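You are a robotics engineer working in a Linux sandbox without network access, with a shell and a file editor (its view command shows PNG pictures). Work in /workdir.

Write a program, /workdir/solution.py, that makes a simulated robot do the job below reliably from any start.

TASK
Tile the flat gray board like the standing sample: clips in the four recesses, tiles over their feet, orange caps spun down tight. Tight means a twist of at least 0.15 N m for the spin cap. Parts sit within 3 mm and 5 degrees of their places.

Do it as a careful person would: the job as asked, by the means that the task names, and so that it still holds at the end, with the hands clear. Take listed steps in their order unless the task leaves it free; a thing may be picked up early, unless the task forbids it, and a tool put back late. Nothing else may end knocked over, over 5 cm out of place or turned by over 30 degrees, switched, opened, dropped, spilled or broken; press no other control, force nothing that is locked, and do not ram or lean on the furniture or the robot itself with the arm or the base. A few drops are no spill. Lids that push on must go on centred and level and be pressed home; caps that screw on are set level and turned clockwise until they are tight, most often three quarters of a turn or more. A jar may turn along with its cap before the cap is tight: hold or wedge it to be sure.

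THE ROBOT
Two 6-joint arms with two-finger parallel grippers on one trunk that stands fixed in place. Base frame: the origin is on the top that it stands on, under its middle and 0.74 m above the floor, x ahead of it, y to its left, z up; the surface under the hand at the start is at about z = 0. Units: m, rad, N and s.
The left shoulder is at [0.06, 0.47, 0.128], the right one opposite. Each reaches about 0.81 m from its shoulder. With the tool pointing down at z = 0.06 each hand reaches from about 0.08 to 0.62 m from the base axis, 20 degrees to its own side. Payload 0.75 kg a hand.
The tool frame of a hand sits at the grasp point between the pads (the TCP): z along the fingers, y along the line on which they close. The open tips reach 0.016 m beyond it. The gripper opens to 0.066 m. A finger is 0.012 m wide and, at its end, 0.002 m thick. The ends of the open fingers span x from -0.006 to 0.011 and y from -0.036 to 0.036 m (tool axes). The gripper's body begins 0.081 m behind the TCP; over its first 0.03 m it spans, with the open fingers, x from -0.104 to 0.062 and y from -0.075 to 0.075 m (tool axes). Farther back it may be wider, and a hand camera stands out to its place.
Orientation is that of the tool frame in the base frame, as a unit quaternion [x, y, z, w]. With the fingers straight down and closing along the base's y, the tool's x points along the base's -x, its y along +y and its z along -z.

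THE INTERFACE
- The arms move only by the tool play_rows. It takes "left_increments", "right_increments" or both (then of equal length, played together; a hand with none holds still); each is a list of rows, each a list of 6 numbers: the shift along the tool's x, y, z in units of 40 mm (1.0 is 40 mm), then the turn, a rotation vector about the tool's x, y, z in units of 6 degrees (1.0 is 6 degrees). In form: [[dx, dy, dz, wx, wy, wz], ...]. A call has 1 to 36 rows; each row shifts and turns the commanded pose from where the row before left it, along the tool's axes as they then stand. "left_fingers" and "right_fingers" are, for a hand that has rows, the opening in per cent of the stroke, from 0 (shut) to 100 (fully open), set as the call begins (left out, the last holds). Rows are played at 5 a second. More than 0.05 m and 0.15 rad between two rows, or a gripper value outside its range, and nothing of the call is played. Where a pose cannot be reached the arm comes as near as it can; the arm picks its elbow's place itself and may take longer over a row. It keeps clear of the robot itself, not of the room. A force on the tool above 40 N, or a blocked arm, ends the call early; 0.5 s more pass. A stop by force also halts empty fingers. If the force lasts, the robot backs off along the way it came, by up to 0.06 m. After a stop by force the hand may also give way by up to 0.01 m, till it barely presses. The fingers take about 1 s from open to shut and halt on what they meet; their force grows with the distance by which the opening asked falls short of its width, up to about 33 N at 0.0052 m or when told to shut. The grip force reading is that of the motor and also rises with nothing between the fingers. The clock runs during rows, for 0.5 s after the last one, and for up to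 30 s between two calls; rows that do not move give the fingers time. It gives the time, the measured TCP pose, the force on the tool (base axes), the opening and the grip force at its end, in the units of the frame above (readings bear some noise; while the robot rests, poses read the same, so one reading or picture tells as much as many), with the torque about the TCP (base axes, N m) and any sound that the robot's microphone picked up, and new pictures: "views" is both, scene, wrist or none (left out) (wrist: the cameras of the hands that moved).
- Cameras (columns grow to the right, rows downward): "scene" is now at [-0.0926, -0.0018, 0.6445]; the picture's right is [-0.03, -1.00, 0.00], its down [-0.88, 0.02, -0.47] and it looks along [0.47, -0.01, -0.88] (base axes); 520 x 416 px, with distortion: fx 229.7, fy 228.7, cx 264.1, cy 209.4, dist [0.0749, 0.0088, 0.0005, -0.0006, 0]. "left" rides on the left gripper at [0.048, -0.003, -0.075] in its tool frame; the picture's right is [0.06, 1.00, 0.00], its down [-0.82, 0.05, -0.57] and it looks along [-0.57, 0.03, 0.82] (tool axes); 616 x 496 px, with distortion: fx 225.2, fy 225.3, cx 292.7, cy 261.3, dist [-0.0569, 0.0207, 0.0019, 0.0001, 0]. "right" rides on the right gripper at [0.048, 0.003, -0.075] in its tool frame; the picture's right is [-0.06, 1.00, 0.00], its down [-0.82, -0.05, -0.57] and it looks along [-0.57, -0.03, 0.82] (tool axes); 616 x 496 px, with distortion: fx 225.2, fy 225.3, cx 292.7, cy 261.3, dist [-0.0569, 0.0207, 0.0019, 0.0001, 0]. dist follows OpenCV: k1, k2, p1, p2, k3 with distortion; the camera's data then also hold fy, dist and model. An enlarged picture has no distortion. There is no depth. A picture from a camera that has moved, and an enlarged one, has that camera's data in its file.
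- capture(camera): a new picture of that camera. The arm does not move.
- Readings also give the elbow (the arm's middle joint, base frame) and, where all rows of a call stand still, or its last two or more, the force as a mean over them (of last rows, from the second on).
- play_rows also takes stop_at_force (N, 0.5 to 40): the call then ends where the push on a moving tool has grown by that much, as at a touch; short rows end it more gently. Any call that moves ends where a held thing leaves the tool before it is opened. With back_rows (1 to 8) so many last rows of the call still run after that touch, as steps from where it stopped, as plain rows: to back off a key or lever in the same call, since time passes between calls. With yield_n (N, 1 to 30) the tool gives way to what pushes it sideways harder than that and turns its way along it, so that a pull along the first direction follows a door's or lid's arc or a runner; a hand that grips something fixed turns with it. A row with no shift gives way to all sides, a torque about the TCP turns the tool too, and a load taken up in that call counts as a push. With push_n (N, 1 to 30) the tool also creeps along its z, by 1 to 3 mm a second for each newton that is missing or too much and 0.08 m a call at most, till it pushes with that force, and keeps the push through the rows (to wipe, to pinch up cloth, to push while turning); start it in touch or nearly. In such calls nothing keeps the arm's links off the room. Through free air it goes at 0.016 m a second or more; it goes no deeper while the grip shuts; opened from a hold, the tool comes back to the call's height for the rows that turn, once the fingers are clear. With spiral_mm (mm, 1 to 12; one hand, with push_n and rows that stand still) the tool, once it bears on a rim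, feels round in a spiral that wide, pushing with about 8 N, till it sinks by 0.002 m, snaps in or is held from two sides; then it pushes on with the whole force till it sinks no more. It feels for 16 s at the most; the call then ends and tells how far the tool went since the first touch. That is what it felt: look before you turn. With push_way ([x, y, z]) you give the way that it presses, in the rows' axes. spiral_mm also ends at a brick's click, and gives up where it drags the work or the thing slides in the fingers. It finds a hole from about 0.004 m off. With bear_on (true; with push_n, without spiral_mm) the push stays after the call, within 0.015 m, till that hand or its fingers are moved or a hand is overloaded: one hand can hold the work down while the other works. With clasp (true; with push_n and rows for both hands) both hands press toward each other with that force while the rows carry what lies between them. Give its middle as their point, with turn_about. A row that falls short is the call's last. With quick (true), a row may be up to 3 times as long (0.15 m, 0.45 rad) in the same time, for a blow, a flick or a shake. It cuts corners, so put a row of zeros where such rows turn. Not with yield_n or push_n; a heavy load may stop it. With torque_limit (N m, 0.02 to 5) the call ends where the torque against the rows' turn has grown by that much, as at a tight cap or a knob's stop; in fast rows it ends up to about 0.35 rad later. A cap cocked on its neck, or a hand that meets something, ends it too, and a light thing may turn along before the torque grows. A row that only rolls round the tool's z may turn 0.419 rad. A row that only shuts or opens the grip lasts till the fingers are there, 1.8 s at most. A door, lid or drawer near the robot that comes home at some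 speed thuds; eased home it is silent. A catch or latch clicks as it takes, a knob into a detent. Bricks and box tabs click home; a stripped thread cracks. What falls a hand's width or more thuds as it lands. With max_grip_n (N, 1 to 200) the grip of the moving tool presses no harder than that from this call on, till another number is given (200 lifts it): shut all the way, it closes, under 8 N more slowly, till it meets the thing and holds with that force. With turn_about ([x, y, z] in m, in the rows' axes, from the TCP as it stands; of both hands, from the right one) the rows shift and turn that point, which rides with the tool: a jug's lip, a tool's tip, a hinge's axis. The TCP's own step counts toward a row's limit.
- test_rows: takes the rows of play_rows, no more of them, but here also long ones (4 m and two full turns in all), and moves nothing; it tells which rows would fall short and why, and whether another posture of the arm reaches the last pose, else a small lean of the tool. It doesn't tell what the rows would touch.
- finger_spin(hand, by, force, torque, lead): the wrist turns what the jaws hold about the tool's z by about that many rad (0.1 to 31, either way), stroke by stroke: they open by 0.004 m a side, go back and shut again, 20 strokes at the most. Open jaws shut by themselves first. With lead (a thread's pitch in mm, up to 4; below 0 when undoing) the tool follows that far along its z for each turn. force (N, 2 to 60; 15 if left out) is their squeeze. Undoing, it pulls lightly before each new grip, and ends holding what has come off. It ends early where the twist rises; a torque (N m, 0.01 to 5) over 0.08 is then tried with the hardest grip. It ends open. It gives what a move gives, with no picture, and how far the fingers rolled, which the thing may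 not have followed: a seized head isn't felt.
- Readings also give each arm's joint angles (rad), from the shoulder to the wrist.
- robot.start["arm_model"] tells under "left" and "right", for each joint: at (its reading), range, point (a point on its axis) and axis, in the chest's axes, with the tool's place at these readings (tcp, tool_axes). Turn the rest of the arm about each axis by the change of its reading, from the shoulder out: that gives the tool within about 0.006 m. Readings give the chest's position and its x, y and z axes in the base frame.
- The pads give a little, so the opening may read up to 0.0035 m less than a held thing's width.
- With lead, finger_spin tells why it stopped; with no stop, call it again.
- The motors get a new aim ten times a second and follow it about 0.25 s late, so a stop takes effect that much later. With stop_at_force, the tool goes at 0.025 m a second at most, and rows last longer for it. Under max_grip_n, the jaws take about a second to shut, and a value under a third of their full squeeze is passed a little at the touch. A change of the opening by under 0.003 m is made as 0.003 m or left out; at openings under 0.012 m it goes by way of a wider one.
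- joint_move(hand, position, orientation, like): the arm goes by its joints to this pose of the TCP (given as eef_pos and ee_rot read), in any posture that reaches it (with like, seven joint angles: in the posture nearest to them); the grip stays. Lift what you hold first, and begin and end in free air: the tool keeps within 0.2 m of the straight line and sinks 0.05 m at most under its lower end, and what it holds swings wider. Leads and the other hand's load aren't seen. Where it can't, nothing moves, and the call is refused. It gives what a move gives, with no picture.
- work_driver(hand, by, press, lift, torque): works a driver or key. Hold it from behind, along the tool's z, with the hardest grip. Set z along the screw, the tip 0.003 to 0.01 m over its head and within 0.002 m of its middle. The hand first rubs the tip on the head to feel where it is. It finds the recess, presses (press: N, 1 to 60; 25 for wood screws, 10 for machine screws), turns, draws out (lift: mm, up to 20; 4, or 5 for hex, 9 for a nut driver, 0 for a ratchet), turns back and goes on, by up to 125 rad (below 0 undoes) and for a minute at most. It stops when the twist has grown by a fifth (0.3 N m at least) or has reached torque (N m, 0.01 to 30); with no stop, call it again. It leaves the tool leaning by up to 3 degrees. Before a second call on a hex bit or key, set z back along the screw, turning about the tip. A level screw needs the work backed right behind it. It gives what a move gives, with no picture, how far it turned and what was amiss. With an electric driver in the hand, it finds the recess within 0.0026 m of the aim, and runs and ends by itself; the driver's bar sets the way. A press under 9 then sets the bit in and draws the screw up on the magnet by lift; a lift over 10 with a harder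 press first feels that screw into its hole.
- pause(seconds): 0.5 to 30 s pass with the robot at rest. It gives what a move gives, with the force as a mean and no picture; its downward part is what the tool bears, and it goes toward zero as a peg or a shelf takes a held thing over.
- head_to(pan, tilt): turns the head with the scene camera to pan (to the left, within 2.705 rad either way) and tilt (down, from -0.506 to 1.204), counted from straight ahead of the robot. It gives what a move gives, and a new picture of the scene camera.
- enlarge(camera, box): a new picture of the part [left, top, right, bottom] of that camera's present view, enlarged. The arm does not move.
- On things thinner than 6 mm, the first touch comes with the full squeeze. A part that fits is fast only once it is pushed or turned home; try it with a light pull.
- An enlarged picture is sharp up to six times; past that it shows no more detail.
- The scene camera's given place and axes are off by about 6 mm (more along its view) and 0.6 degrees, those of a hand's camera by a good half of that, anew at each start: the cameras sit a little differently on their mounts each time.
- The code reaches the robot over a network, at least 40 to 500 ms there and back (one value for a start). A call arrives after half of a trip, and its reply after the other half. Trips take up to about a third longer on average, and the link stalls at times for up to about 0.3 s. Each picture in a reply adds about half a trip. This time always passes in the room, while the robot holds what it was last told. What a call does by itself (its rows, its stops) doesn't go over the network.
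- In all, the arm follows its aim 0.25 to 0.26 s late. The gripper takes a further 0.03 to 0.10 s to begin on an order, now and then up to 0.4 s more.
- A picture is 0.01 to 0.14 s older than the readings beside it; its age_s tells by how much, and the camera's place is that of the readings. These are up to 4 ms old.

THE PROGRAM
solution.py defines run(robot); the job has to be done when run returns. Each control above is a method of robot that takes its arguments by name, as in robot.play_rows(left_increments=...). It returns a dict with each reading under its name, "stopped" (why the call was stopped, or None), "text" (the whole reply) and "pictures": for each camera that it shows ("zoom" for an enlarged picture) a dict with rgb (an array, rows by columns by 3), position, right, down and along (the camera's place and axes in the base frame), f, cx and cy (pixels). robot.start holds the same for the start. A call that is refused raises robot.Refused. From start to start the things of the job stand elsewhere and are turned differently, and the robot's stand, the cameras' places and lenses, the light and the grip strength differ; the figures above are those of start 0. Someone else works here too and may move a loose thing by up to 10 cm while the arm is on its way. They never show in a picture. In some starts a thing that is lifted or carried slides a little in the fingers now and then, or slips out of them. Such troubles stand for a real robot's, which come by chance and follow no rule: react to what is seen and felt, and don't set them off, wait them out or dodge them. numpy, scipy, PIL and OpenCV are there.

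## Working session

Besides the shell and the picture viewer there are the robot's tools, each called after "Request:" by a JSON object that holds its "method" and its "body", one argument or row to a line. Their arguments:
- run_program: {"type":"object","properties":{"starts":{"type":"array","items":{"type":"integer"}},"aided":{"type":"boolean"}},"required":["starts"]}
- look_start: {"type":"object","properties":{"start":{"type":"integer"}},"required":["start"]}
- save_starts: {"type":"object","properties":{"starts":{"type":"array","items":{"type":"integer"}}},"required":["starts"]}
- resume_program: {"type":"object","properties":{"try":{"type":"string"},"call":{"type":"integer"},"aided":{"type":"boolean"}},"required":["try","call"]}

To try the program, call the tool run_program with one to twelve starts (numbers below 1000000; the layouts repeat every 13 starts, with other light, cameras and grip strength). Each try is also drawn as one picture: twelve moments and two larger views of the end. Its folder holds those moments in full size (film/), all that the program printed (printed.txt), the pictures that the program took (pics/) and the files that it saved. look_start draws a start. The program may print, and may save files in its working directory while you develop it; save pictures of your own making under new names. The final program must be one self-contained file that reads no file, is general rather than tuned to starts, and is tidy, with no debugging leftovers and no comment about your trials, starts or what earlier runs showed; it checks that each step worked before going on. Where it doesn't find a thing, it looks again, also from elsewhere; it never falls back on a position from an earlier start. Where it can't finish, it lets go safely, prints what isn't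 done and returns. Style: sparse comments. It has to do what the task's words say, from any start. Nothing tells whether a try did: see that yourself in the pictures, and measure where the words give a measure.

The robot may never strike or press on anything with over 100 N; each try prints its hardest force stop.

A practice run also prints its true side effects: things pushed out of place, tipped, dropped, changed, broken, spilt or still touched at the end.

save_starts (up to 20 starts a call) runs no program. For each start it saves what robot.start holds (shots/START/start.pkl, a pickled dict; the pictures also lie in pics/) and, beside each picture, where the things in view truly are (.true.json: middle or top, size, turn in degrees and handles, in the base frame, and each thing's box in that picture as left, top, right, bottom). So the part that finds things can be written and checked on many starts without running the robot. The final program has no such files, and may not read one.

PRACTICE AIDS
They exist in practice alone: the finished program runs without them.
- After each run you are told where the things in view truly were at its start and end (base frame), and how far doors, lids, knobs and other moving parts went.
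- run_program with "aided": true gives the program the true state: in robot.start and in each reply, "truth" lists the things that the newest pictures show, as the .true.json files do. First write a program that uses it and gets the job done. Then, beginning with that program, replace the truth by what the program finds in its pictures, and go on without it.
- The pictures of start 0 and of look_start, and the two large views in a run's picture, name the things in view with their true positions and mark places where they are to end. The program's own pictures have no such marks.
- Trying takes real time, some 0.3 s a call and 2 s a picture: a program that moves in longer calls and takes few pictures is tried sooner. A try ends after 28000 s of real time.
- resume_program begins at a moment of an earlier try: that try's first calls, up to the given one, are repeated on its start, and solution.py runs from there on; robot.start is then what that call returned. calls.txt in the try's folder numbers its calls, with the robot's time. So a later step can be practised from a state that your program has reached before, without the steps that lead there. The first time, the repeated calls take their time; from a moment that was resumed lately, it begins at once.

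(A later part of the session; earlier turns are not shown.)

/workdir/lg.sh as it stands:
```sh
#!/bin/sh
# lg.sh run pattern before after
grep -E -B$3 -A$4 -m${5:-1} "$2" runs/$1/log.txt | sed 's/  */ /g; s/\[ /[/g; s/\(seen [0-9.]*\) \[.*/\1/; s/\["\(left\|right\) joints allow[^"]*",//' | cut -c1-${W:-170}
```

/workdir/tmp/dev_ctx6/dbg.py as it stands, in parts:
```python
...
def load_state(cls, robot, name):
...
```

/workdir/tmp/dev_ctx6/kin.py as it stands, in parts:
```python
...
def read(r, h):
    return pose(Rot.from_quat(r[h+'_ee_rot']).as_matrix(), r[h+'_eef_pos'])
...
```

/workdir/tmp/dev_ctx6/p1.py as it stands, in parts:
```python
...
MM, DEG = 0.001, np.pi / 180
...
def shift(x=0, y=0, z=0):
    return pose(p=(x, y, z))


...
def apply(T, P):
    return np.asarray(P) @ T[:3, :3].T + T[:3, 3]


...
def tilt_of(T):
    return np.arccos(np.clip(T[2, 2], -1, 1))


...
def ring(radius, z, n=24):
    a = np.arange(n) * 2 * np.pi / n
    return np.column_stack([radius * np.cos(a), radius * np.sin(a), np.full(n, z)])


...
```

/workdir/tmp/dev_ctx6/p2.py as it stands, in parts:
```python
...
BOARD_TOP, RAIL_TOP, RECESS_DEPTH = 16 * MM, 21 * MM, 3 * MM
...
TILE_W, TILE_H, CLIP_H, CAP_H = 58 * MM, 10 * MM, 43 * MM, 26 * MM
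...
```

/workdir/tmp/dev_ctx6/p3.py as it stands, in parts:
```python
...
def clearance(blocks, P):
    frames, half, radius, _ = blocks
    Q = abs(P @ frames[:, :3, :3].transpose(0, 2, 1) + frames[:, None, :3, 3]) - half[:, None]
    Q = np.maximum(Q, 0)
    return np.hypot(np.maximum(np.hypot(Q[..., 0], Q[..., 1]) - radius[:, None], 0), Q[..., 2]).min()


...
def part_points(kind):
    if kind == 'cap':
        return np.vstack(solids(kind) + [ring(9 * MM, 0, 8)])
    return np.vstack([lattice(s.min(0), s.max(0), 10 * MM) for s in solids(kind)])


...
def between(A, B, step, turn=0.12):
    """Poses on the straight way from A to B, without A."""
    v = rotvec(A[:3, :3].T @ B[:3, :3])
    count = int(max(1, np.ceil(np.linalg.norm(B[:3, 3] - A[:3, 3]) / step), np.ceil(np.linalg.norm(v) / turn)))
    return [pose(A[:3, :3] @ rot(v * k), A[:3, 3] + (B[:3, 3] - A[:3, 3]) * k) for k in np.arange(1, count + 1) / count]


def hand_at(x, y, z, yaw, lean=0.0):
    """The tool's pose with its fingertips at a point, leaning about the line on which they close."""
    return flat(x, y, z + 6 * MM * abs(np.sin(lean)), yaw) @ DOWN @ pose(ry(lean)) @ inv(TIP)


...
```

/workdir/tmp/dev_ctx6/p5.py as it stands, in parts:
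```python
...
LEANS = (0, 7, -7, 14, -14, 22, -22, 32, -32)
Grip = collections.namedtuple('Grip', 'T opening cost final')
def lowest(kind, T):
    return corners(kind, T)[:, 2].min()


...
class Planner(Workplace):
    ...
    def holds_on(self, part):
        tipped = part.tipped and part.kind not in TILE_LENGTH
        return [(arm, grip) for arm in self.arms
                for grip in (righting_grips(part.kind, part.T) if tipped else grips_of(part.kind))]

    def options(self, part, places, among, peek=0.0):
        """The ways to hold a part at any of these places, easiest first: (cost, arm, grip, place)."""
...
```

Request:
{"method": "run_program", "body": {
  "starts": [130,131,132,133,134,135,136,137,138,139,140,141],
  "aided": true
}}

```text
start 130: the program ran to its end; ended at 1328 s after 856 calls; force stops 0; side effects: none; picture: runs/036_start130/film.png
truly, at the start (base frame, m): red half tile middle [0.305, -0.379, 0.005], turned 169.0 degrees; yellow half tile middle [0.165, -0.045, 0.005], turned -63.0 degrees; white long tile middle [0.081, 0.187, 0.005], turned 62.0 degrees; white long tile middle [0.49, 0.388, 0.005], turned 90.0 degrees; leveling clip middle [0.465, -0.206, 0.022], turned -134.0 degrees; leveling clip middle [0.479, -0.043, 0.022], turned 137.0 degrees; leveling clip middle [0.486, -0.263, 0.022], turned 108.0 degrees; leveling clip middle [0.416, -0.099, 0.022], turned -52.0 degrees; spin cap middle [0.363, -0.253, 0.013], turned 38.0 degrees; spin cap middle [0.479, 0.1, 0.013], turned -147.0 degrees; spin cap middle [0.493, -0.143, 0.013], turned 138.0 degrees; spin cap middle [0.51, -0.335, 0.013], turned -76.0 degrees; green half tile middle [0.255, -0.215, 0.005], turned 0.0 degrees; grey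 long tile middle [0.325, 0.41, 0.005], turned -90.0 degrees
truly, at the end (base frame, m): red half tile middle [0.321, 0.16, 0.021], turned 91.0 degrees; yellow half tile middle [0.32, 0.039, 0.021], turned -90.0 degrees; white long tile middle [0.381, 0.1, 0.021], turned 90.0 degrees; white long tile middle [0.257, 0.1, 0.021], turned 90.0 degrees; leveling clip middle [0.351, 0.03, 0.035], turned -93.0 degrees; leveling clip middle [0.351, 0.17, 0.035], turned 89.0 degrees; leveling clip middle [0.29, 0.029, 0.035], turned 88.0 degrees; leveling clip middle [0.289, 0.17, 0.035], turned -92.0 degrees; spin cap middle [0.289, 0.17, 0.039], turned 56.0 degrees; spin cap middle [0.351, 0.17, 0.039], turned -33.0 degrees; spin cap middle [0.29, 0.029, 0.039], turned -151.0 degrees; spin cap middle [0.351, 0.03, 0.039], turned 78.0 degrees; grey long tile middle [0.325, 0.41, 0.005], turned -90.0 degrees; green half tile middle [0.255, -0.215, 0.005], turned 0.0 degrees
ease off

start 131: the program ran to its end; ended at 1113 s after 680 calls; force stops 0; side effects: none; picture: runs/036_start131/film.png
truly, at the start (base frame, m): red half tile middle [0.376, -0.382, 0.005], turned -105.0 degrees; yellow half tile middle [0.202, -0.225, 0.005], turned 10.0 degrees; white long tile middle [0.114, 0.221, 0.005], turned -115.0 degrees; white long tile middle [0.521, 0.301, 0.005], turned -118.0 degrees; leveling clip middle [0.373, -0.153, 0.022], turned -91.0 degrees; leveling clip middle [0.463, -0.083, 0.022], turned 103.0 degrees; leveling clip middle [0.317, -0.199, 0.022], turned 124.0 degrees; leveling clip middle [0.41, -0.199, 0.022], turned 118.0 degrees; spin cap middle [0.563, -0.229, 0.013], turned -165.0 degrees; spin cap middle [0.183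, -0.034, 0.013], turned -14.0 degrees; spin cap middle [0.42, -0.262, 0.013], turned 47.0 degrees; spin cap middle [0.456, -0.481, 0.013], turned 101.0 degrees; green half tile middle [0.255, -0.315, 0.005], turned 0.0 degrees; grey long tile middle [0.325, 0.31, 0.005], turned -90.0 degrees
truly, at the end (base frame, m): red half tile middle [0.32, 0.061, 0.021], turned 90.0 degrees; yellow half tile middle [0.319, -0.061, 0.021], turned 91.0 degrees; white long tile middle [0.382, 0.0, 0.021], turned -91.0 degrees; white long tile middle [0.258, 0.001, 0.021], turned 90.0 degrees; leveling clip middle [0.35, -0.07, 0.035], turned -93.0 degrees; leveling clip middle [0.289, -0.07, 0.035], turned 88.0 degrees; leveling clip middle [0.351, 0.069, 0.035], turned -91.0 degrees; leveling clip middle [0.289, 0.07, 0.035], turned -93.0 degrees; spin cap middle [0.289, 0.07, 0.039], turned -178.0 degrees; spin cap middle [0.351, 0.069, 0.039], turned -76.0 degrees; spin cap middle [0.289, -0.07, 0.039], turned 60.0 degrees; spin cap middle [0.35, -0.07, 0.039], turned 151.0 degrees; grey long tile middle [0.325, 0.31, 0.005], turned -90.0 degrees; green half tile middle [0.255, -0.315, 0.005], turned 0.0 degrees

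start 132: the program ran to its end; ended at 1214 s after 724 calls; force stops 0; side effects: none; picture: runs/036_start132/film.png
truly, at the start (base frame, m): red half tile middle [0.195, -0.383, 0.005], turned 105.0 degrees; yellow half tile middle [0.247, -0.134, 0.005], turned 1.0 degrees; white long tile middle [0.079, 0.264, 0.005], turned -5.0 degrees; white long tile middle [0.485, 0.396, 0.005], turned -84.0 degrees; leveling clip middle [0.183, 0.132, 0.022], turned -47.0 degrees; leveling clip middle [0.351, -0.07, 0.022], turned 120.0 degrees; leveling clip middle [0.352, -0.124, 0.022], turned 101.0 degrees; leveling clip middle [0.641, -0.268, 0.022], turned -7.0 degrees; spin cap middle [0.453, 0.045, 0.013], turned 152.0 degrees; spin cap middle [0.111, -0.111, 0.013], turned 0.0 degrees; spin cap middle [0.593, -0.133, 0.013], turned 104.0 degrees; spin cap middle [0.476, -0.276, 0.013], turned -14.0 degrees; green half tile middle [0.255, -0.215, 0.005], turned 0.0 degrees; grey long tile middle [0.325, 0.41, 0.005], turned -90.0 degrees
truly, at the end (base frame, m): red half tile middle [0.32, 0.161, 0.021], turned -91.0 degrees; yellow half tile middle [0.32, 0.038, 0.021], turned 90.0 degrees; white long tile middle [0.258, 0.1, 0.021], turned -90.0 degrees; white long tile middle [0.383, 0.099, 0.021], turned -91.0 degrees; leveling clip middle [0.35, 0.171, 0.035], turned -90.0 degrees; leveling clip middle [0.288, 0.171, 0.035], turned 89.0 degrees; leveling clip middle [0.351, 0.03, 0.035], turned 87.0 degrees; leveling clip middle [0.289, 0.03, 0.035], turned 87.0 degrees; spin cap middle [0.351, 0.03, 0.039], turned -39.0 degrees; spin cap middle [0.35, 0.171, 0.039], turned 18.0 degrees; spin cap middle [0.288, 0.171,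 0.039], turned 158.0 degrees; spin cap middle [0.289, 0.03, 0.039], turned 31.0 degrees; grey long tile middle [0.325, 0.41, 0.005], turned -90.0 degrees; green half tile middle [0.255, -0.215, 0.005], turned 0.0 degrees
c115 seat_clip a clip part is no longer in its place
displaced cap
Seems out of place: the cap part at (-31, 70) mm from the middle of the board.

start 133: the program ran to its end; ended at 1251 s after 649 calls; force stops 0; side effects: none; picture: runs/036_start133/film.png
truly, at the start (base frame, m): red half tile middle [0.459, -0.479, 0.005], turned 93.0 degrees; yellow half tile middle [0.299, -0.293, 0.005], turned -18.0 degrees; white long tile middle [0.168, 0.152, 0.005], turned 91.0 degrees; white long tile middle [0.494, 0.208, 0.005], turned -114.0 degrees; leveling clip middle [0.179, -0.266, 0.022], turned 40.0 degrees; leveling clip middle [0.074, -0.293, 0.022], turned -167.0 degrees; leveling clip middle [0.329, -0.489, 0.022], turned -118.0 degrees; leveling clip middle [0.426, -0.57, 0.022], turned -86.0 degrees; spin cap middle [0.476, 0.005, 0.013], turned -16.0 degrees; spin cap middle [0.468, -0.29, 0.013], turned -28.0 degrees; spin cap middle [0.467, -0.172, 0.013], turned -179.0 degrees; spin cap middle [0.298, -0.62, 0.013], turned -140.0 degrees; green half tile middle [0.255, -0.415, 0.005], turned 0.0 degrees; grey long tile middle [0.325, 0.21, 0.005], turned -90.0 degrees
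truly, at the end (base frame, m): red half tile middle [0.319, -0.04, 0.021], turned 89.0 degrees; yellow half tile middle [0.32, -0.161, 0.021], turned 89.0 degrees; white long tile middle [0.382, -0.101, 0.021], turned 90.0 degrees; white long tile middle [0.258, -0.099, 0.021], turned -90.0 degrees; leveling clip middle [0.352, -0.03, 0.035], turned 90.0 degrees; leveling clip middle [0.289, -0.17, 0.035], turned -93.0 degrees; leveling clip middle [0.289, -0.029, 0.035], turned -92.0 degrees; leveling clip middle [0.351, -0.17, 0.035], turned 87.0 degrees; spin cap middle [0.289, -0.029, 0.039], turned -65.0 degrees; spin cap middle [0.289, -0.17, 0.039], turned 74.0 degrees; spin cap middle [0.351, -0.17, 0.039], turned 52.0 degrees; spin cap middle [0.352, -0.03, 0.039], turned -63.0 degrees; green half tile middle [0.255, -0.415, 0.005], turned 0.0 degrees; grey long tile middle [0.325, 0.21, 0.005], turned -90.0 degrees

start 134: the program ran to its end; ended at 1339 s after 775 calls; force stops 0; side effects: none; picture: runs/036_start134/film.png
truly, at the start (base frame, m): red half tile middle [0.31, -0.385, 0.005], turned 55.0 degrees; yellow half tile middle [0.151, -0.086, 0.005], turned 20.0 degrees; white long tile middle [0.09, 0.239, 0.005], turned -39.0 degrees; white long tile middle [0.464, 0.471, 0.005], turned -93.0 degrees; leveling clip middle [0.37, -0.067, 0.022], turned -113.0 degrees; leveling clip middle [0.155, -0.186, 0.022], turned 56.0 degrees; leveling clip middle [0.276, -0.076, 0.022], turned -41.0 degrees; leveling clip middle [0.091, -0.325, 0.022], turned 124.0 degrees; spin cap middle [0.525, -0.337, 0.013], turned -38.0 degrees; spin cap middle [0.386, -0.267, 0.013], turned -156.0 degrees; spin cap middle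 [0.466, -0.02, 0.013], turned -52.0 degrees; spin cap middle [0.568, -0.176, 0.013], turned 45.0 degrees; green half tile middle [0.255, -0.215, 0.005], turned 0.0 degrees; grey long tile middle [0.325, 0.41, 0.005], turned -90.0 degrees
truly, at the end (base frame, m): red half tile middle [0.321, 0.161, 0.021], turned 90.0 degrees; yellow half tile middle [0.32, 0.04, 0.021], turned 90.0 degrees; white long tile middle [0.382, 0.1, 0.021], turned -90.0 degrees; white long tile middle [0.258, 0.101, 0.021], turned 89.0 degrees; leveling clip middle [0.289, 0.17, 0.035], turned 86.0 degrees; leveling clip middle [0.35, 0.03, 0.035], turned 88.0 degrees; leveling clip middle [0.351, 0.171, 0.035], turned -91.0 degrees; leveling clip middle [0.289, 0.03, 0.035], turned -91.0 degrees; spin cap middle [0.35, 0.03, 0.039], turned -167.0 degrees; spin cap middle [0.289, 0.03, 0.039], turned -80.0 degrees; spin cap middle [0.351, 0.171, 0.039], turned -63.0 degrees; spin cap middle [0.289, 0.17, 0.039], turned 65.0 degrees; grey long tile middle [0.325, 0.41, 0.005], turned -90.0 degrees; green half tile middle [0.255, -0.215, 0.005], turned 0.0 degrees
c182 lay_half stopped in row 6 (left hand): the held thing left the tool; the commanded pose is now the measured one

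start 135: the program ran to its end; ended at 1142 s after 744 calls; force stops 0; side effects: none; picture: runs/036_start135/film.png
truly, at the start (base frame, m): red half tile middle [0.337, -0.486, 0.005], turned 1.0 degrees; yellow half tile middle [0.16, -0.263, 0.005], turned -17.0 degrees; white long tile middle [0.108, 0.257, 0.005], turned -17.0 degrees; white long tile middle [0.528, 0.323, 0.005], turned -35.0 degrees; leveling clip middle [0.191, 0.109, 0.022], turned -177.0 degrees; leveling clip middle [0.399, -0.147, 0.022], turned -174.0 degrees; leveling clip middle [0.122, -0.058, 0.022], turned -81.0 degrees; leveling clip middle [0.331, -0.578, 0.022], turned -35.0 degrees; spin cap middle [0.356, -0.263, 0.013], turned 161.0 degrees; spin cap middle [0.531, -0.475, 0.013], turned -27.0 degrees; spin cap middle [0.513, -0.276, 0.013], turned -14.0 degrees; spin cap middle [0.555, -0.385, 0.013], turned -126.0 degrees; green half tile middle [0.205, -0.365, 0.005], turned 0.0 degrees; grey long tile middle [0.275, 0.26, 0.005], turned -90.0 degrees
truly, at the end (base frame, m): red half tile middle [0.27, 0.011, 0.021], turned -90.0 degrees; yellow half tile middle [0.27, -0.111, 0.021], turned 89.0 degrees; white long tile middle [0.208, -0.049, 0.021], turned -90.0 degrees; white long tile middle [0.332, -0.051, 0.021], turned -90.0 degrees; leveling clip middle [0.239, -0.121, 0.035], turned -91.0 degrees; leveling clip middle [0.3, -0.12, 0.035], turned 87.0 degrees; leveling clip middle [0.301, 0.02, 0.035], turned -93.0 degrees; leveling clip middle [0.24, 0.02, 0.035], turned 87.0 degrees; spin cap middle [0.3, -0.12, 0.039], turned 155.0 degrees; spin cap middle [0.301, 0.02, 0.039], turned 80.0 degrees; spin cap middle [0.24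, 0.02, 0.039], turned 111.0 degrees; spin cap middle [0.239, -0.121, 0.039], turned -119.0 degrees; green half tile middle [0.205, -0.365, 0.005], turned 0.0 degrees; grey long tile middle [0.275, 0.26, 0.005], turned -90.0 degrees
c165 seat_clip a clip did not sit down in its recess
c321 lay_long a white part is no longer in its place

start 136: the program ran to its end; ended at 482 s after 373 calls; force stops 0; side effects: none; picture: runs/036_start136/film.png
truly, at the start (base frame, m): red half tile middle [0.25, -0.489, 0.005], turned 64.0 degrees; yellow half tile middle [0.188, -0.184, 0.005], turned 127.0 degrees; white long tile middle [0.134, 0.216, 0.005], turned -82.0 degrees; white long tile middle [0.502, 0.281, 0.005], turned 135.0 degrees; leveling clip middle [0.456, -0.036, 0.022], turned -157.0 degrees; leveling clip middle [0.525, -0.497, 0.022], turned 124.0 degrees; leveling clip middle [0.321, -0.216, 0.022], turned -25.0 degrees; leveling clip middle [0.496, -0.365, 0.022], turned -87.0 degrees; spin cap middle [0.136, 0.04, 0.013], turned 72.0 degrees; spin cap middle [0.062, -0.304, 0.013], turned 63.0 degrees; spin cap middle [0.458, -0.102, 0.013], turned -56.0 degrees; spin cap middle [0.618, -0.271, 0.013], turned 148.0 degrees; grey long tile middle [0.325, 0.31, 0.005], turned -90.0 degrees; green half tile middle [0.255, -0.315, 0.005], turned 0.0 degrees
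truly, at the end (base frame, m): red half tile middle [0.321, 0.061, 0.021], turned -90.0 degrees; yellow half tile middle [0.319, -0.062, 0.021], turned -90.0 degrees; white long tile middle [0.381, 0.0, 0.021], turned -91.0 degrees; white long tile middle [0.258, 0.08, 0.025], turned 90.0 degrees; leveling clip middle [0.288, -0.07, 0.035], turned 90.0 degrees; leveling clip middle [0.351, 0.071, 0.035], turned 89.0 degrees; leveling clip middle [0.29, 0.071, 0.035], turned 90.0 degrees; leveling clip middle [0.35, -0.07, 0.035], turned -90.0 degrees; spin cap middle [0.136, 0.04, 0.013], turned 72.0 degrees; spin cap middle [0.062, -0.304, 0.013], turned 63.0 degrees; spin cap middle [0.458, -0.102, 0.013], turned -56.0 degrees; spin cap middle [0.618, -0.271, 0.013], turned 148.0 degrees; grey long tile middle [0.325, 0.31, 0.005], turned -90.0 degrees; green half tile middle [0.255, -0.315, 0.005], turned 0.0 degrees
c347 lay_long stopped in row 17 (left hand): the held thing left the tool; the commanded pose is now the measured one
c367 lay_long no hand can get at a white part
c368 lay_long no hand can get at a white part
c369 lay_long no hand can get at a white part
c370 lay_long no hand can get at a white part
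c371 lay_long no hand can get at a white part
c372 lay_long no hand can get at a white part
Stopped, since no hand can get at a white part.
Not done: the white part at (-62, 0) mm from the middle of the board.
Not done: the cap part at (31, 70) mm from the middle of the board.
Not done: the cap part at (-31, -70) mm from the middle of the board.
Not done: the cap part at (31, -70) mm from the middle of the board.
Not done: the cap part at (-31, 70) mm from the middle of the board.

start 137: the program ran to its end; ended at 1224 s after 667 calls; force stops 0; side effects: none; picture: runs/036_start137/film.png
truly, at the start (base frame, m): red half tile middle [0.28, -0.43, 0.005], turned -162.0 degrees; yellow half tile middle [0.271, -0.208, 0.005], turned 59.0 degrees; white long tile middle [0.049, 0.227, 0.005], turned -47.0 degrees; white long tile middle [0.506, 0.225, 0.005], turned 7.0 degrees; leveling clip middle [0.457, 0.031, 0.022], turned -59.0 degrees; leveling clip middle [0.493, -0.442, 0.022], turned 169.0 degrees; leveling clip middle [0.54, -0.353, 0.022], turned -164.0 degrees; leveling clip middle [0.465, -0.141, 0.022], turned 35.0 degrees; spin cap middle [0.456, 0.11, 0.013], turned -51.0 degrees; spin cap middle [0.131, -0.059, 0.013], turned -137.0 degrees; spin cap middle [0.66, -0.375, 0.013], turned -176.0 degrees; spin cap middle [0.474, -0.268, 0.013], turned 95.0 degrees; green half tile middle [0.255, -0.315, 0.005], turned 0.0 degrees; grey long tile middle [0.325, 0.31, 0.005], turned -90.0 degrees
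truly, at the end (base frame, m): red half tile middle [0.321, 0.06, 0.021], turned 90.0 degrees; yellow half tile middle [0.32, -0.06, 0.021], turned 89.0 degrees; white long tile middle [0.382, 0.0, 0.021], turned -90.0 degrees; white long tile middle [0.259, 0.001, 0.021], turned 89.0 degrees; leveling clip middle [0.351, 0.069, 0.035], turned -91.0 degrees; leveling clip middle [0.35, -0.071, 0.035], turned -91.0 degrees; leveling clip middle [0.29, 0.069, 0.035], turned -92.0 degrees; leveling clip middle [0.289, -0.07, 0.035], turned 87.0 degrees; spin cap middle [0.29, 0.069, 0.039], turned 85.0 degrees; spin cap middle [0.351, 0.069, 0.039], turned -124.0 degrees; spin cap middle [0.35, -0.071, 0.039], turned -113.0 degrees; spin cap middle [0.289, -0.07, 0.039], turned 109.0 degrees; grey long tile middle [0.325, 0.31, 0.005], turned -90.0 degrees; green half tile middle [0.255, -0.315, 0.005], turned 0.0 degrees

start 138: the program ran to its end; ended at 1231 s after 727 calls; force stops 0; side effects: none; picture: runs/036_start138/film.png
truly, at the start (base frame, m): red half tile middle [0.412, -0.433, 0.005], turned 163.0 degrees; yellow half tile middle [0.137, -0.089, 0.005], turned 31.0 degrees; white long tile middle [0.225, 0.411, 0.005], turned 93.0 degrees; white long tile middle [0.49, 0.394, 0.005], turned -32.0 degrees; leveling clip middle [0.496, -0.208, 0.022], turned 130.0 degrees; leveling clip middle [0.376, -0.269, 0.022], turned 55.0 degrees; leveling clip middle [0.555, -0.304, 0.022], turned -20.0 degrees; leveling clip middle [0.268, -0.292, 0.022], turned -171.0 degrees; spin cap middle [0.436, -0.146, 0.013], turned 150.0 degrees; spin cap middle [0.459, 0.019, 0.013], turned -1.0 degrees; spin cap middle [0.255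, -0.075, 0.013], turned 124.0 degrees; spin cap middle [0.528, -0.112, 0.013], turned -137.0 degrees; green half tile middle [0.255, -0.215, 0.005], turned 0.0 degrees; grey long tile middle [0.325, 0.41, 0.005], turned -90.0 degrees
truly, at the end (base frame, m): red half tile middle [0.321, 0.161, 0.021], turned -91.0 degrees; yellow half tile middle [0.32, 0.039, 0.021], turned 90.0 degrees; white long tile middle [0.258, 0.1, 0.021], turned 90.0 degrees; white long tile middle [0.383, 0.1, 0.021], turned -91.0 degrees; leveling clip middle [0.351, 0.171, 0.035], turned -91.0 degrees; leveling clip middle [0.289, 0.171, 0.035], turned -92.0 degrees; leveling clip middle [0.289, 0.03, 0.035], turned 87.0 degrees; leveling clip middle [0.351, 0.03, 0.035], turned -93.0 degrees; spin cap middle [0.289, 0.03, 0.039], turned 109.0 degrees; spin cap middle [0.289, 0.171, 0.039], turned -56.0 degrees; spin cap middle [0.351, 0.171, 0.039], turned 135.0 degrees; spin cap middle [0.351, 0.03, 0.039], turned -97.0 degrees; grey long tile middle [0.325, 0.41, 0.005], turned -90.0 degrees; green half tile middle [0.255, -0.215, 0.005], turned 0.0 degrees
c192 lay_half a red part is no longer in its place

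start 139: the program ran to its end; ended at 2622 s after 1393 calls; force stops 0; side effects: none; picture: runs/036_start139/film.png
truly, at the start (base frame, m): red half tile middle [0.285, -0.409, 0.005], turned 178.0 degrees; yellow half tile middle [0.195, -0.218, 0.005], turned -21.0 degrees; white long tile middle [0.129, 0.287, 0.005], turned 13.0 degrees; white long tile middle [0.443, 0.362, 0.005], turned -69.0 degrees; leveling clip middle [0.183, -0.085, 0.022], turned -45.0 degrees; leveling clip middle [0.427, -0.554, 0.022], turned 167.0 degrees; leveling clip middle [0.523, -0.419, 0.022], turned 124.0 degrees; leveling clip middle [0.451, -0.334, 0.022], turned -116.0 degrees; spin cap middle [0.454, 0.071, 0.013], turned -120.0 degrees; spin cap middle [0.356, -0.192, 0.013], turned 72.0 degrees; spin cap middle [0.451, -0.185, 0.013], turned 147.0 degrees; spin cap middle [0.453, -0.272, 0.013], turned 71.0 degrees; green half tile middle [0.255, -0.315, 0.005], turned 0.0 degrees; grey long tile middle [0.325, 0.31, 0.005], turned -90.0 degrees
truly, at the end (base frame, m): red half tile middle [0.32, 0.062, 0.024], turned 90.0 degrees; yellow half tile middle [0.319, -0.061, 0.022], turned 90.0 degrees; white long tile middle [0.257, 0.0, 0.023], turned -89.0 degrees; white long tile middle [0.382, 0.001, 0.023], turned -91.0 degrees; leveling clip middle [0.351, 0.07, 0.037], turned -76.0 degrees; leveling clip middle [0.287, 0.071, 0.038], turned -90.0 degrees; leveling clip middle [0.288, -0.07, 0.035], turned -90.0 degrees; leveling clip middle [0.35, -0.07, 0.035], turned -90.0 degrees; spin cap middle [0.351, 0.07, 0.046], turned -162.0 degrees; spin cap middle [0.287, 0.071, 0.042], turned -73.0 degrees; spin cap middle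 [0.35, -0.07, 0.04], turned -87.0 degrees; spin cap middle [0.288, -0.07, 0.04], turned 72.0 degrees; grey long tile middle [0.325, 0.31, 0.005], turned -90.0 degrees; green half tile middle [0.255, -0.315, 0.005], turned 0.0 degrees
c254 lay_long stopped in row 1 (left hand): the held thing left the tool; the commanded pose is now the measured one
c312 lay_long stopped in row 1 (right hand): the held thing left the tool; the commanded pose is now the measured one
c364 lay_long a white part is no longer in its place
ease off
c932 cap_clip a white tile does not go up to the stems
displaced red
c981 cap_clip a cap went tight too early
ease off
c1118 cap_clip a cap went tight too early
displaced white
c1197 cap_clip a cap went tight too early
displaced white
c1262 cap_clip a cap went tight too early
displaced white
c1329 cap_clip a cap went tight too early
c1389 cap_clip a cap went tight too early
Stopped, since a cap went tight too early.
Not done: the cap part at (31, 70) mm from the middle of the board.
Not done: the cap part at (31, -70) mm from the middle of the board.

start 140: the program ran to its end; ended at 1076 s after 710 calls; force stops 0; side effects: none; picture: runs/036_start140/film.png
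truly, at the start (base frame, m): red half tile middle [0.254, -0.539, 0.005], turned 152.0 degrees; yellow half tile middle [0.156, -0.249, 0.005], turned -42.0 degrees; white long tile middle [0.151, 0.18, 0.005], turned -179.0 degrees; white long tile middle [0.511, 0.231, 0.005], turned -176.0 degrees; leveling clip middle [0.465, -0.056, 0.022], turned -141.0 degrees; leveling clip middle [0.52, -0.422, 0.022], turned -23.0 degrees; leveling clip middle [0.378, -0.509, 0.022], turned 113.0 degrees; leveling clip middle [0.372, -0.44, 0.022], turned 164.0 degrees; spin cap middle [0.443, -0.347, 0.013], turned 0.0 degrees; spin cap middle [0.513, -0.619, 0.013], turned 49.0 degrees; spin cap middle [0.416, -0.263, 0.013], turned -141.0 degrees; spin cap middle [0.522, -0.327, 0.013], turned 174.0 degrees; green half tile middle [0.255, -0.415, 0.005], turned 0.0 degrees; grey long tile middle [0.325, 0.21, 0.005], turned -90.0 degrees
truly, at the end (base frame, m): red half tile middle [0.32, -0.039, 0.021], turned 90.0 degrees; yellow half tile middle [0.32, -0.16, 0.021], turned -92.0 degrees; white long tile middle [0.258, -0.099, 0.021], turned 90.0 degrees; white long tile middle [0.382, -0.1, 0.021], turned 90.0 degrees; leveling clip middle [0.289, -0.17, 0.035], turned -92.0 degrees; leveling clip middle [0.289, -0.03, 0.035], turned 87.0 degrees; leveling clip middle [0.35, -0.17, 0.035], turned -93.0 degrees; leveling clip middle [0.35, -0.031, 0.035], turned -90.0 degrees; spin cap middle [0.289, -0.17, 0.039], turned 35.0 degrees; spin cap middle [0.35, -0.031, 0.039], turned 118.0 degrees; spin cap middle [0.289, -0.03, 0.039], turned -176.0 degrees; spin cap middle [0.35, -0.17, 0.039], turned -142.0 degrees; green half tile middle [0.255, -0.415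, 0.005], turned 0.0 degrees; grey long tile middle [0.325, 0.21, 0.005], turned -90.0 degrees
c85 seat_clip stopped in row 4 (right hand): the held thing left the tool; the commanded pose is now the measured one

start 141: the program ran to its end; ended at 1067 s after 706 calls; force stops 0; side effects: none; picture: runs/036_start141/film.png
truly, at the start (base frame, m): red half tile middle [0.174, -0.62, 0.005], turned 171.0 degrees; yellow half tile middle [0.326, -0.278, 0.005], turned 3.0 degrees; white long tile middle [0.13, 0.2, 0.005], turned -32.0 degrees; white long tile middle [0.465, 0.224, 0.005], turned -106.0 degrees; leveling clip middle [0.54, -0.452, 0.022], turned -129.0 degrees; leveling clip middle [0.408, -0.593, 0.022], turned 37.0 degrees; leveling clip middle [0.078, -0.308, 0.022], turned 114.0 degrees; leveling clip middle [0.055, -0.244, 0.022], turned 77.0 degrees; spin cap middle [0.461, -0.208, 0.013], turned 175.0 degrees; spin cap middle [0.432, -0.508, 0.013], turned 49.0 degrees; spin cap middle [0.499, -0.339, 0.013], turned 138.0 degrees; spin cap middle [0.361, -0.522, 0.013], turned 147.0 degrees; green half tile middle [0.255, -0.415, 0.005], turned 0.0 degrees; grey long tile middle [0.325, 0.21, 0.005], turned -90.0 degrees
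truly, at the end (base frame, m): red half tile middle [0.32, -0.039, 0.021], turned 91.0 degrees; yellow half tile middle [0.32, -0.16, 0.021], turned 88.0 degrees; white long tile middle [0.258, -0.099, 0.021], turned 90.0 degrees; white long tile middle [0.381, -0.1, 0.021], turned -90.0 degrees; leveling clip middle [0.288, -0.031, 0.035], turned -91.0 degrees; leveling clip middle [0.351, -0.17, 0.035], turned 87.0 degrees; leveling clip middle [0.288, -0.171, 0.035], turned 90.0 degrees; leveling clip middle [0.35, -0.03, 0.035], turned 88.0 degrees; spin cap middle [0.288, -0.031, 0.039], turned 50.0 degrees; spin cap middle [0.288, -0.171, 0.039], turned 93.0 degrees; spin cap middle [0.351, -0.17, 0.039], turned -169.0 degrees; spin cap middle [0.35, -0.03, 0.039], turned -158.0 degrees; green half tile middle [0.255, -0.415, 0.005], turned 0.0 degrees; grey long tile middle [0.325, 0.21, 0.005], turned -90.0 degrees
c300 lay_long a white part is no longer in its place
```

```bash
cd /workdir && W=190 ./lg.sh 036_start136 "held thing left" 12 22
```

```text
 beside r c330 t 418.2 [105.13 -0.84 19.32] [-1.61 -1.57 -0.18 -0.31 0.28 -0.03] F [-3. -3. -1.] w 65.9 
 pushed r c331 t 419.8 [96.13 -3.23 16.62] [5.93 -3.96 -2.88 -0.45 0.13 -0.91] F [7.3 5.5 -0.5] w 65.9 
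 pushed r c332 t 420.8 [91.7 -1.98 17.48] [1.5 -2.71 -2.02 -0.07 1.04 -0.28] F [3.5 1.2 0.8] w 65.9 
 pushed r c333 t 421.6 [89.82 -1.52 17.93] [-0.38 -2.25 -1.57 -0.28 1.26 -0. ] F [1.1 -0.1 -1.9] w 65.9 
 creep [60.77 0.62] yaw -0.5 share 1.00 n 118
CHECKPOINT 337 429.8 cpu 27
 STEP 2 lay_long white -0.062 0
 fetch white [181.38 280.83 0. ] left direct [-73.56 0. 16. ] lean 0 y 0 cost 1.5
#55 sight white False [-0.38 2.37 1.13 -0.22 0.06 -0.01] share 1.00 n 160 colour 0.88 seen 0.50
#56 sight white False [0.23 -0.71 -0.79 -0.08 0.1 0.04] share 1.00 n 151 colour 0.58 seen 0.50
 grasp l c342 t 436.7 [181.13 282.01 4.07] [1.05 0.11 1.23 0.15 0.16 -0.12] F [-0.9 -0.5 1.7] w 65.9 
#57 sight white True [-0.08 -0.78 -0.6 -0.19 0.09 -0.02] share 0.99 n 134 colour 0.48 seen 0.49
 !! c347 play_rows stopped in row 17 (left hand): the held thing left the tool; the commanded pose is now the measured one []
 TROUBLE stopped in row 17 (left hand): the held thing left the tool; the commanded pose is now the measured one
CHECKPOINT 347 445.2 cpu 28
CHECKPOINT 349 447.7 cpu 28
 trace white [-55.15 81.67]
#58 fallen white [-62.09 80.72 20.5 ] tilt 2 share 0.95 n 472 colour 0.90 agree 0.57
#59 fallen white [-62.09 80.72 20.5 ] tilt 2 share 0.95 n 472 colour 0.90 agree 0.57
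#60 fallen white [-62.09 80.72 20.5 ] tilt 2 share 0.95 n 472 colour 0.90 agree 0.57
 TRUTH white [-62. 80. 25.] yaw 0 tilt 2 [0.016, 0.035] {} est [-62.09 80.72 20.5 ] 0.4
 inspect white [60.05 0.6 ] yaw -0.5 share 1.00 n 180
#61 inspect red [0.94 61.07] yaw -0.7 share 0.80 n 78
#62 inspect yellow [-0.48 -61.51] yaw -0.0 share 0.79 n 77
 inspect clip [-31.69 -70.05] yaw 0.1 share 1.00 n 35
 inspect clip [29.54 -69.84] yaw 0.1 share 0.80 n 12
 inspect clip [30.89 70.27] yaw 0.0 share 0.87 n 13
 STEP 2 lay_long white -0.062 0
 TROUBLE no hand can get at a white part
CHECKPOINT 367 477.7 cpu 35
CHECKPOINT 367 477.7 cpu 35
 inspect white [60.05 0.61] yaw -0.5 share 1.00 n 180
 inspect red [0.94 61.09] yaw -0.7 share 0.81 n 79
#63 inspect yellow [-0.48 -61.52] yaw -0.0 share 0.79 n 77
 inspect clip [-31.69 -70.06] yaw 0.1 share 1.00 n 35
```

View /workdir/runs/036_start136/film.png

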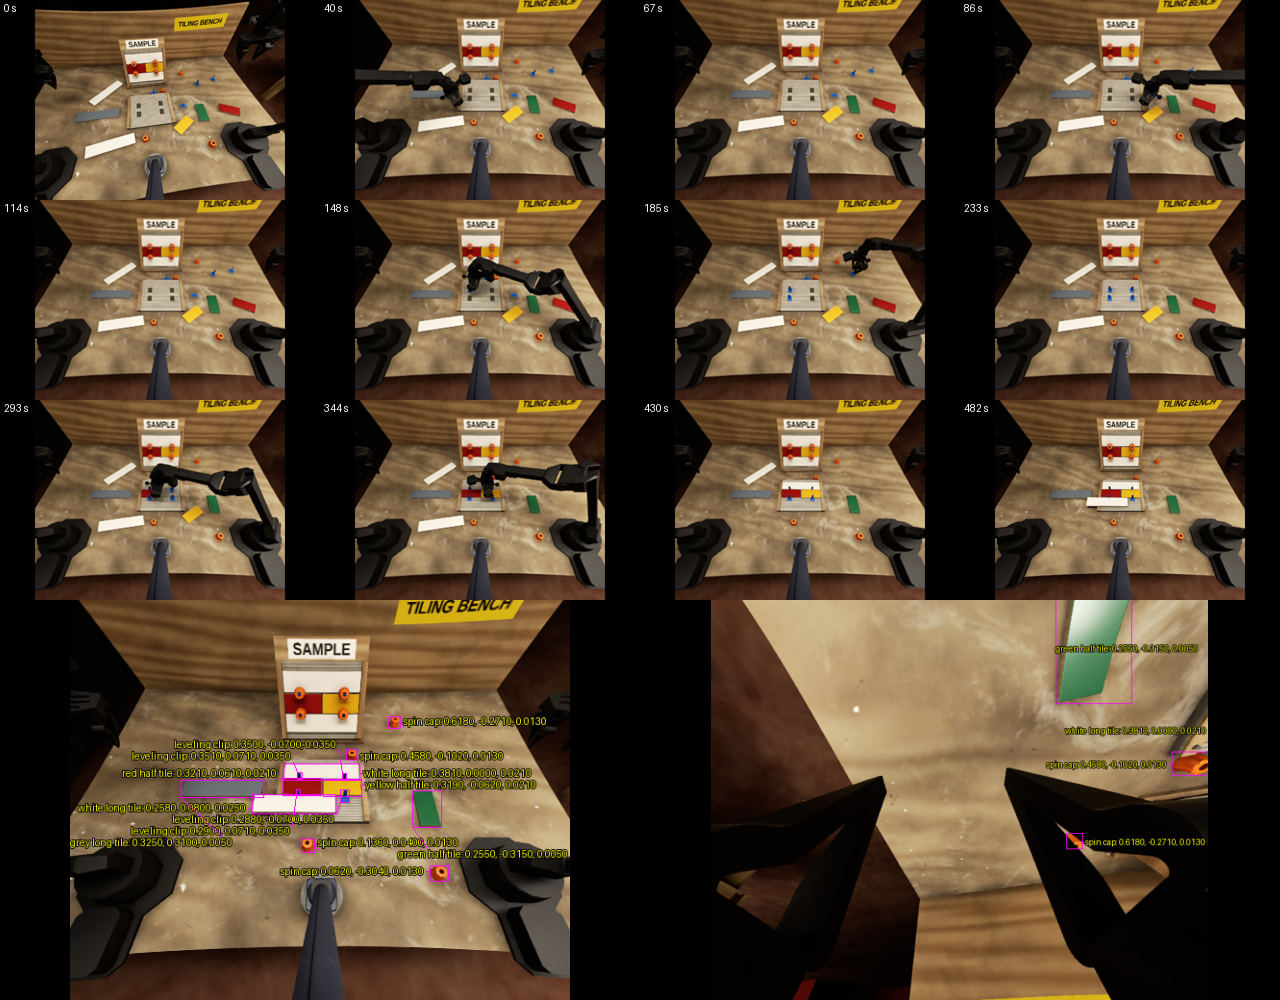

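```bash
cd /workdir && cat dev/p5.py
```

```text
# ---------------------------------------------------------------- taking hold

PEEK, SLANT = 32 * MM, 35 * DEG
LEANS = (0, 7, -7, 14, -14, 22, -22, 32, -32)
Grip = collections.namedtuple('Grip', 'T opening cost final')


def lowest(kind, T):
    return corners(kind, T)[:, 2].min()


def hover(kind, place, hand):
    """The tool's pose that has a part at carrying height over a place; higher for a tile that may droop."""
    return up(place @ hand, max(CARRY - lowest(kind, place), 15 * MM) + (kind in TILE_LENGTH) * abs((hand @ TIP)[1, 3]) / 3)


def grips_of(kind):
    """Ways to hold a part, in its frame; `final` ones can also fit it to the board."""
    if kind == 'clip':
        holds = [(0, 22, yaw, gap, (yaw % 180 == 0) * 3 + (gap < 30), yaw % 180 != 0)
                 for yaw in (90, -90, 0, 180) for gap in (40, 22)]
    elif kind == 'cap':
        holds = [(0, 10, yaw, gap, gap < 45, True) for yaw in range(0, 360, 30) for gap in (50, 38)]
    else:
        holds = [(2 * k / TILE_LENGTH[kind], 2.5, yaw, 66, 2.5 * k * k, abs(k) < 2)
                 for yaw in (90, -90) for k in (0, 1, -1, 2, -2)]
    centred = shift(TIP[0, 3] * (kind == 'cap'))
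    return [Grip(hand_at(0, y * MM, z * MM, yaw * DEG, lean * DEG) @ centred, gap * MM, cost + abs(lean) / 6,
                 final and abs(lean) < 30) for y, z, yaw, gap, cost, final in holds for lean in LEANS]


def righting_grips(kind, T):
    """Grips across a part that has tipped over, with the hand leaning toward its top end."""
    middle, heading = apply(T, (0, 0, 17 * MM)), np.arctan2(T[1, 2], T[0, 2])
    sides = range(0, 360, 45) if tilt_of(T) > 150 * DEG else (0, 15, -15)
    depth, gaps = (7, (50, 42)) if kind == 'cap' else (4, (30, 20))
    return [Grip(inv(T) @ flat(*middle, heading + side * DEG) @ pose(ry(lean * DEG)) @ hand_at(0, 0, -depth * MM, yaw),
                 gap * MM, (SLANT / DEG - lean) / 3 + abs(side) / 5 * (len(sides) == 3) + (gap < gaps[0]), False)
            for side in sides for lean in (35, 28, 20, 10, 0) for yaw in (0, np.pi) for gap in gaps]


def at_rest(kind, hand):
    """A held part on level ground, as nearly upright as the hand can lean."""
    back = -hand[:3, 2]
    axis = np.cross(back, (0, 0, 1))
    T = pose(rot(axis / (np.linalg.norm(axis) + 1e-9) * max(np.arccos(np.clip(back[2], -1, 1)) - SLANT, 0)))
    return up(T, -lowest(kind, T))


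def turns(kind, T, step=180):
    return [T @ flat(0, 0, 0, a * DEG) for a in range(0, 360, 30 if kind == 'cap' else step)]


def effort(arm, kind, place, grip, blocks, peek):
    """How awkward it is to hold a part at a place by this grip; None where it cannot be done."""
    low, high = place @ grip.T, hover(kind, place, grip.T)
    if not (arm.reaches(high) and arm.reaches(low) and (not peek or arm.reaches(drawn_back(high, peek)))):
        return None
    room = min(clearance(blocks, apply(T, finger_points(grip.opening))) for T in (low, up(low, 0.02)))
    if room < 2.5 * MM or not all(body_clear(blocks, T) for T in (low, high)):
        return None
    q = arm.joints_for(high)
    return grip.cost / 2 + 0.1 * q[5] ** 2 + 5 * max(0.75 - q[2], 0) + max(7 - room / MM, 0) / 2


def drawn_back(tool, distance):
    """The tool's pose moved level, away from its camera's side."""
    return shift(*-distance * tool[:2, 0] / np.linalg.norm(tool[:2, 0])) @ tool


class Planner(Workplace):
    """Chooses hands and grips, and spots where a part can change hands."""

    def holds_on(self, part):
        tipped = part.tipped and part.kind not in TILE_LENGTH
        return [(arm, grip) for arm in self.arms
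                for grip in (righting_grips(part.kind, part.T) if tipped else grips_of(part.kind))]

    def options(self, part, places, among, peek=0.0):
        """The ways to hold a part at any of these places, easiest first: (cost, arm, grip, place)."""
        blocks = self.blocks(part, lowest(part.kind, places[0]) + 4 * MM)
        near = [arm for arm in self.arms if apart(arm.shoulder, places[0]) < 0.75]
        found = [(effort(arm, part.kind, T, grip, blocks, peek), arm, grip, T) for arm, grip in among for T in places
                 if arm in near and not any(abs(T @ grip.T - failed).max() < 0.1 and apart(T @ grip.T, failed) < 6 * MM
                                            for failed in arm.shunned)]
        return sorted((f for f in found if f[0] is not None), key=lambda f: f[0])

    def spots(self, part):
        """Places where a part can be set down, on the bench or on what is built so far, and the room round them."""
        tiled = sum(p.kind in TILE_LENGTH for p in self.parts if p.done) == 4
        z, half_x = (TILE_TOP, 0.085) if tiled else (BOARD_TOP, 0.112)
        holes = [] if part.kind in TILE_LENGTH else [block(shift(x, y), (-0.019, 0.019), (-0.013, 0.013), (0, 0.017))
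                                                      for x, y in RECESSES]
        levels = {h: [np.concatenate(c) for c in zip(self.blocks(part, h + MM), *([stacked(holes)] if holes else []))]
                  for h in (0.0, z)}
        points = part_points(part.kind)
        for x, y in itertools.product(np.arange(-0.26, 0.1, 0.02), np.arange(-0.36, 0.37, 0.02)):
            height = z if abs(x) < 0.115 and abs(y) < 0.14 else 0.0
            for T in turns(part.kind, shift(x, y, height), 30)[:1 if part.kind == 'cap' else 6]:
                P = apply(T, points)
                if not height or (abs(P[:, 0]).max() < half_x and abs(P[:, 1]).max() < 0.118):
                    room = clearance(levels[height], P)
                    if room > 10 * MM:
                        yield T, room

    def direct(self, part, goal):
        """The easiest way to take a part to the goal in one grip: (cost, arm, grip, place), or None."""
        takes = self.options(part, [part.T], [h for h in self.holds_on(part) if h[1].final])
        taking = {id(grip): cost for cost, _, grip, _ in takes}
        puts = self.options(part, turns(part.kind, goal), [t[1:3] for t in takes], PEEK * (part.kind == 'cap'))
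        return min(((cost + taking[id(grip)], arm, grip, T) for cost, arm, grip, T in puts), key=lambda p: p[0], default=None)

    def relay(self, part, goal):
        """The same for a move to a spot from which another grip leads to the goal."""
        holds = self.holds_on(part)
        takes = self.options(part, [part.T], holds)
        puts = self.options(part, turns(part.kind, goal), [h for h in holds if h[1].final], PEEK * (part.kind == 'cap'))
        taking, putting = ({id(grip): cost for cost, _, grip, _ in ways[::-1]} for ways in (takes, puts))
        first, second = (list({id(way[2]): way[1:3] for way in ways}.values())[:8] for ways in (takes, puts))
        if not first or not second:
            return None
        spots = [(5 * (apart(T, part.T) + apart(T, goal)) + max(30 - room / MM, 0) / 15, T) for T, room in self.spots(part)
                 if all(min(apart(arm.shoulder, T) for arm, _ in hands) < 0.6 for hands in (first, second))]
        ways = []
        for detour, T in sorted(spots, key=lambda s: s[0]):
            laid = self.options(part, turns(part.kind, T), first)
            again = laid and self.options(part, turns(part.kind, T), second)
            if again:
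                onward = detour + min(cost + putting[id(grip)] for cost, _, grip, _ in again)
                ways.append(min(((c + taking[id(g)] + onward, a, g, P) for c, a, g, P in laid), key=lambda w: w[0]))
                if len(ways) == 15:
                    break
        return min(ways, key=lambda w: w[0], default=None)

    def way_out(self, part):
        """For a tile that the fingers cannot get round: (cost, arm, fingertips on its top, a place with more room)."""
        points = part_points(part.kind)
        blocks = self.blocks(part, lowest(part.kind, part.T) + 2 * MM)
        presses = [(arm, Grip(hand_at(0, 0, TILE_H, yaw * DEG, lean * DEG), 0, abs(lean) / 6, False))
                   for arm in self.arms for yaw in range(0, 360, 45) for lean in LEANS]
        presses = [way[1:3] for way in self.options(part, [part.T], presses)[:6]]
        holds, tight = self.holds_on(part), min(clearance(blocks, apply(part.T, points)), 3 * MM)
        for distance in (0.025, 0.05, 0.08):
            ways = []
            for x, y, _ in ring(distance, 0, 12):
                path = between(part.T, shift(x, y) @ part.T, 8 * MM)
                if all(clearance(blocks, apply(T, points)) >= tight for T in path):
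                    pressed, takes = (self.options(part, path[-1:], among) for among in (presses, holds))
                    if pressed and takes:
                        ways.append((pressed[0][0] + takes[0][0], *pressed[0][1:]))
            if ways:
                return min(ways, key=lambda w: w[0])
        return None
```

```bash
cd /workdir && cat > tmp/off.py <<'EOF'
import sys,os,types
src=''.join(open(f'/workdir/dev/{n}.py').read() for n in ('p1','p2','p3','p4','p5','p6','dbg'))
exec(src,globals())
def flog(*a): print(*a)
def state(path):
    r=types.SimpleNamespace(calls=0); return load_state(Job,r,path)
EOF
cat > tmp/o1.py <<'EOF'
exec(open('/workdir/tmp/off.py').read())
w=state('/workdir/runs/036_start136/state367.pkl')
for p in w.parts: print(p.kind,p.T[:3,3]*1000,round(tilt_of(p.T)/DEG),bool(p.done))
part=[p for p in w.parts if p.kind=='white' and not p.done][0]
points = part_points(part.kind)
blocks = w.blocks(part, lowest(part.kind, part.T) + 2 * MM)
print('lowest',lowest(part.kind,part.T),'tight',clearance(blocks, apply(part.T, points)))
presses = [(arm, Grip(hand_at(0, 0, TILE_H, yaw * DEG, lean * DEG), 0, abs(lean) / 6, False)) for arm in w.arms for yaw in range(0, 360, 45) for lean in LEANS]
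presses = [way[1:3] for way in w.options(part, [part.T], presses)[:6]]
print(len(presses))
for d in (0.025,0.05,0.08):
  for x,y,_ in ring(d,0,12):
    path = between(part.T, shift(x, y) @ part.T, 8 * MM)
    print(d,round(x*1000),round(y*1000),'%.2f'%(1000*min(clearance(blocks, apply(T, points)) for T in path)),[len(w.options(part,path[-1:],a)) for a in (presses,w.holds_on(part))])
print(RAIL_TOP)
EOF
python3 tmp/o1.py
```

```text
clip [-30.86 -70.25  13.  ] 0 True
clip [-30.56  69.75  13.  ] 0 True
clip [ 31.27 -71.02  13.  ] 0 True
clip [31.13 70.14 13.  ] 0 True
cap [ 298.22 -270.91    0.  ] 0 False
cap [ 138.25 -102.21    0.  ] 0 False
cap [-258.41 -303.7     0.  ] 0 False
cap [-184.07   39.81    0.  ] 0 False
white [60.77  0.62 16.  ] 0 True
grey [  4.29 309.69   0.  ] 0 False
red [ 1.63 61.18 16.  ] 0 True
yellow [ -0.56 -61.78  16.  ] 0 True
green [ -65.48 -314.9     0.  ] 0 False
white [-62.09  80.72  20.5 ] 2 False
lowest 0.015704128491196682 tight 0.0006894632410080447
6
0.025 25 0 0.00 [0, 0]
0.025 22 12 0.00 [2, 0]
0.025 13 22 0.00 [6, 0]
0.025 0 25 0.00 [6, 0]
0.025 -12 22 0.00 [6, 71]
0.025 -22 12 0.00 [6, 55]
0.025 -25 0 0.00 [6, 67]
0.025 -22 -12 0.00 [6, 29]
0.025 -13 -22 0.00 [6, 42]
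0.025 0 -25 0.69 [6, 0]
0.025 13 -22 0.00 [4, 0]
0.025 22 -13 0.00 [0, 0]
0.05 50 0 0.00 [2, 0]
0.05 43 25 0.00 [6, 1]
0.05 25 43 0.00 [6, 8]
0.05 0 50 0.00 [6, 11]
0.05 -25 43 0.00 [6, 115]
0.05 -43 25 0.00 [6, 107]
0.05 -50 0 0.00 [6, 104]
0.05 -43 -25 0.00 [6, 110]
0.05 -25 -43 0.00 [6, 117]
0.05 0 -50 0.41 [6, 0]
0.05 25 -43 0.00 [6, 0]
0.05 43 -25 0.00 [1, 0]
0.08 80 0 0.00 [1, 0]
0.08 69 40 0.00 [6, 7]
0.08 40 69 0.00 [6, 67]
0.08 0 80 0.00 [6, 82]
0.08 -40 69 0.00 [6, 76]
0.08 -69 40 0.00 [6, 48]
0.08 -80 0 0.00 [6, 90]
0.08 -69 -40 0.00 [6, 53]
0.08 -40 -69 0.00 [6, 125]
0.08 0 -80 0.41 [6, 0]
0.08 40 -69 0.00 [6, 0]
0.08 69 -40 0.00 [6, 0]
0.021
```

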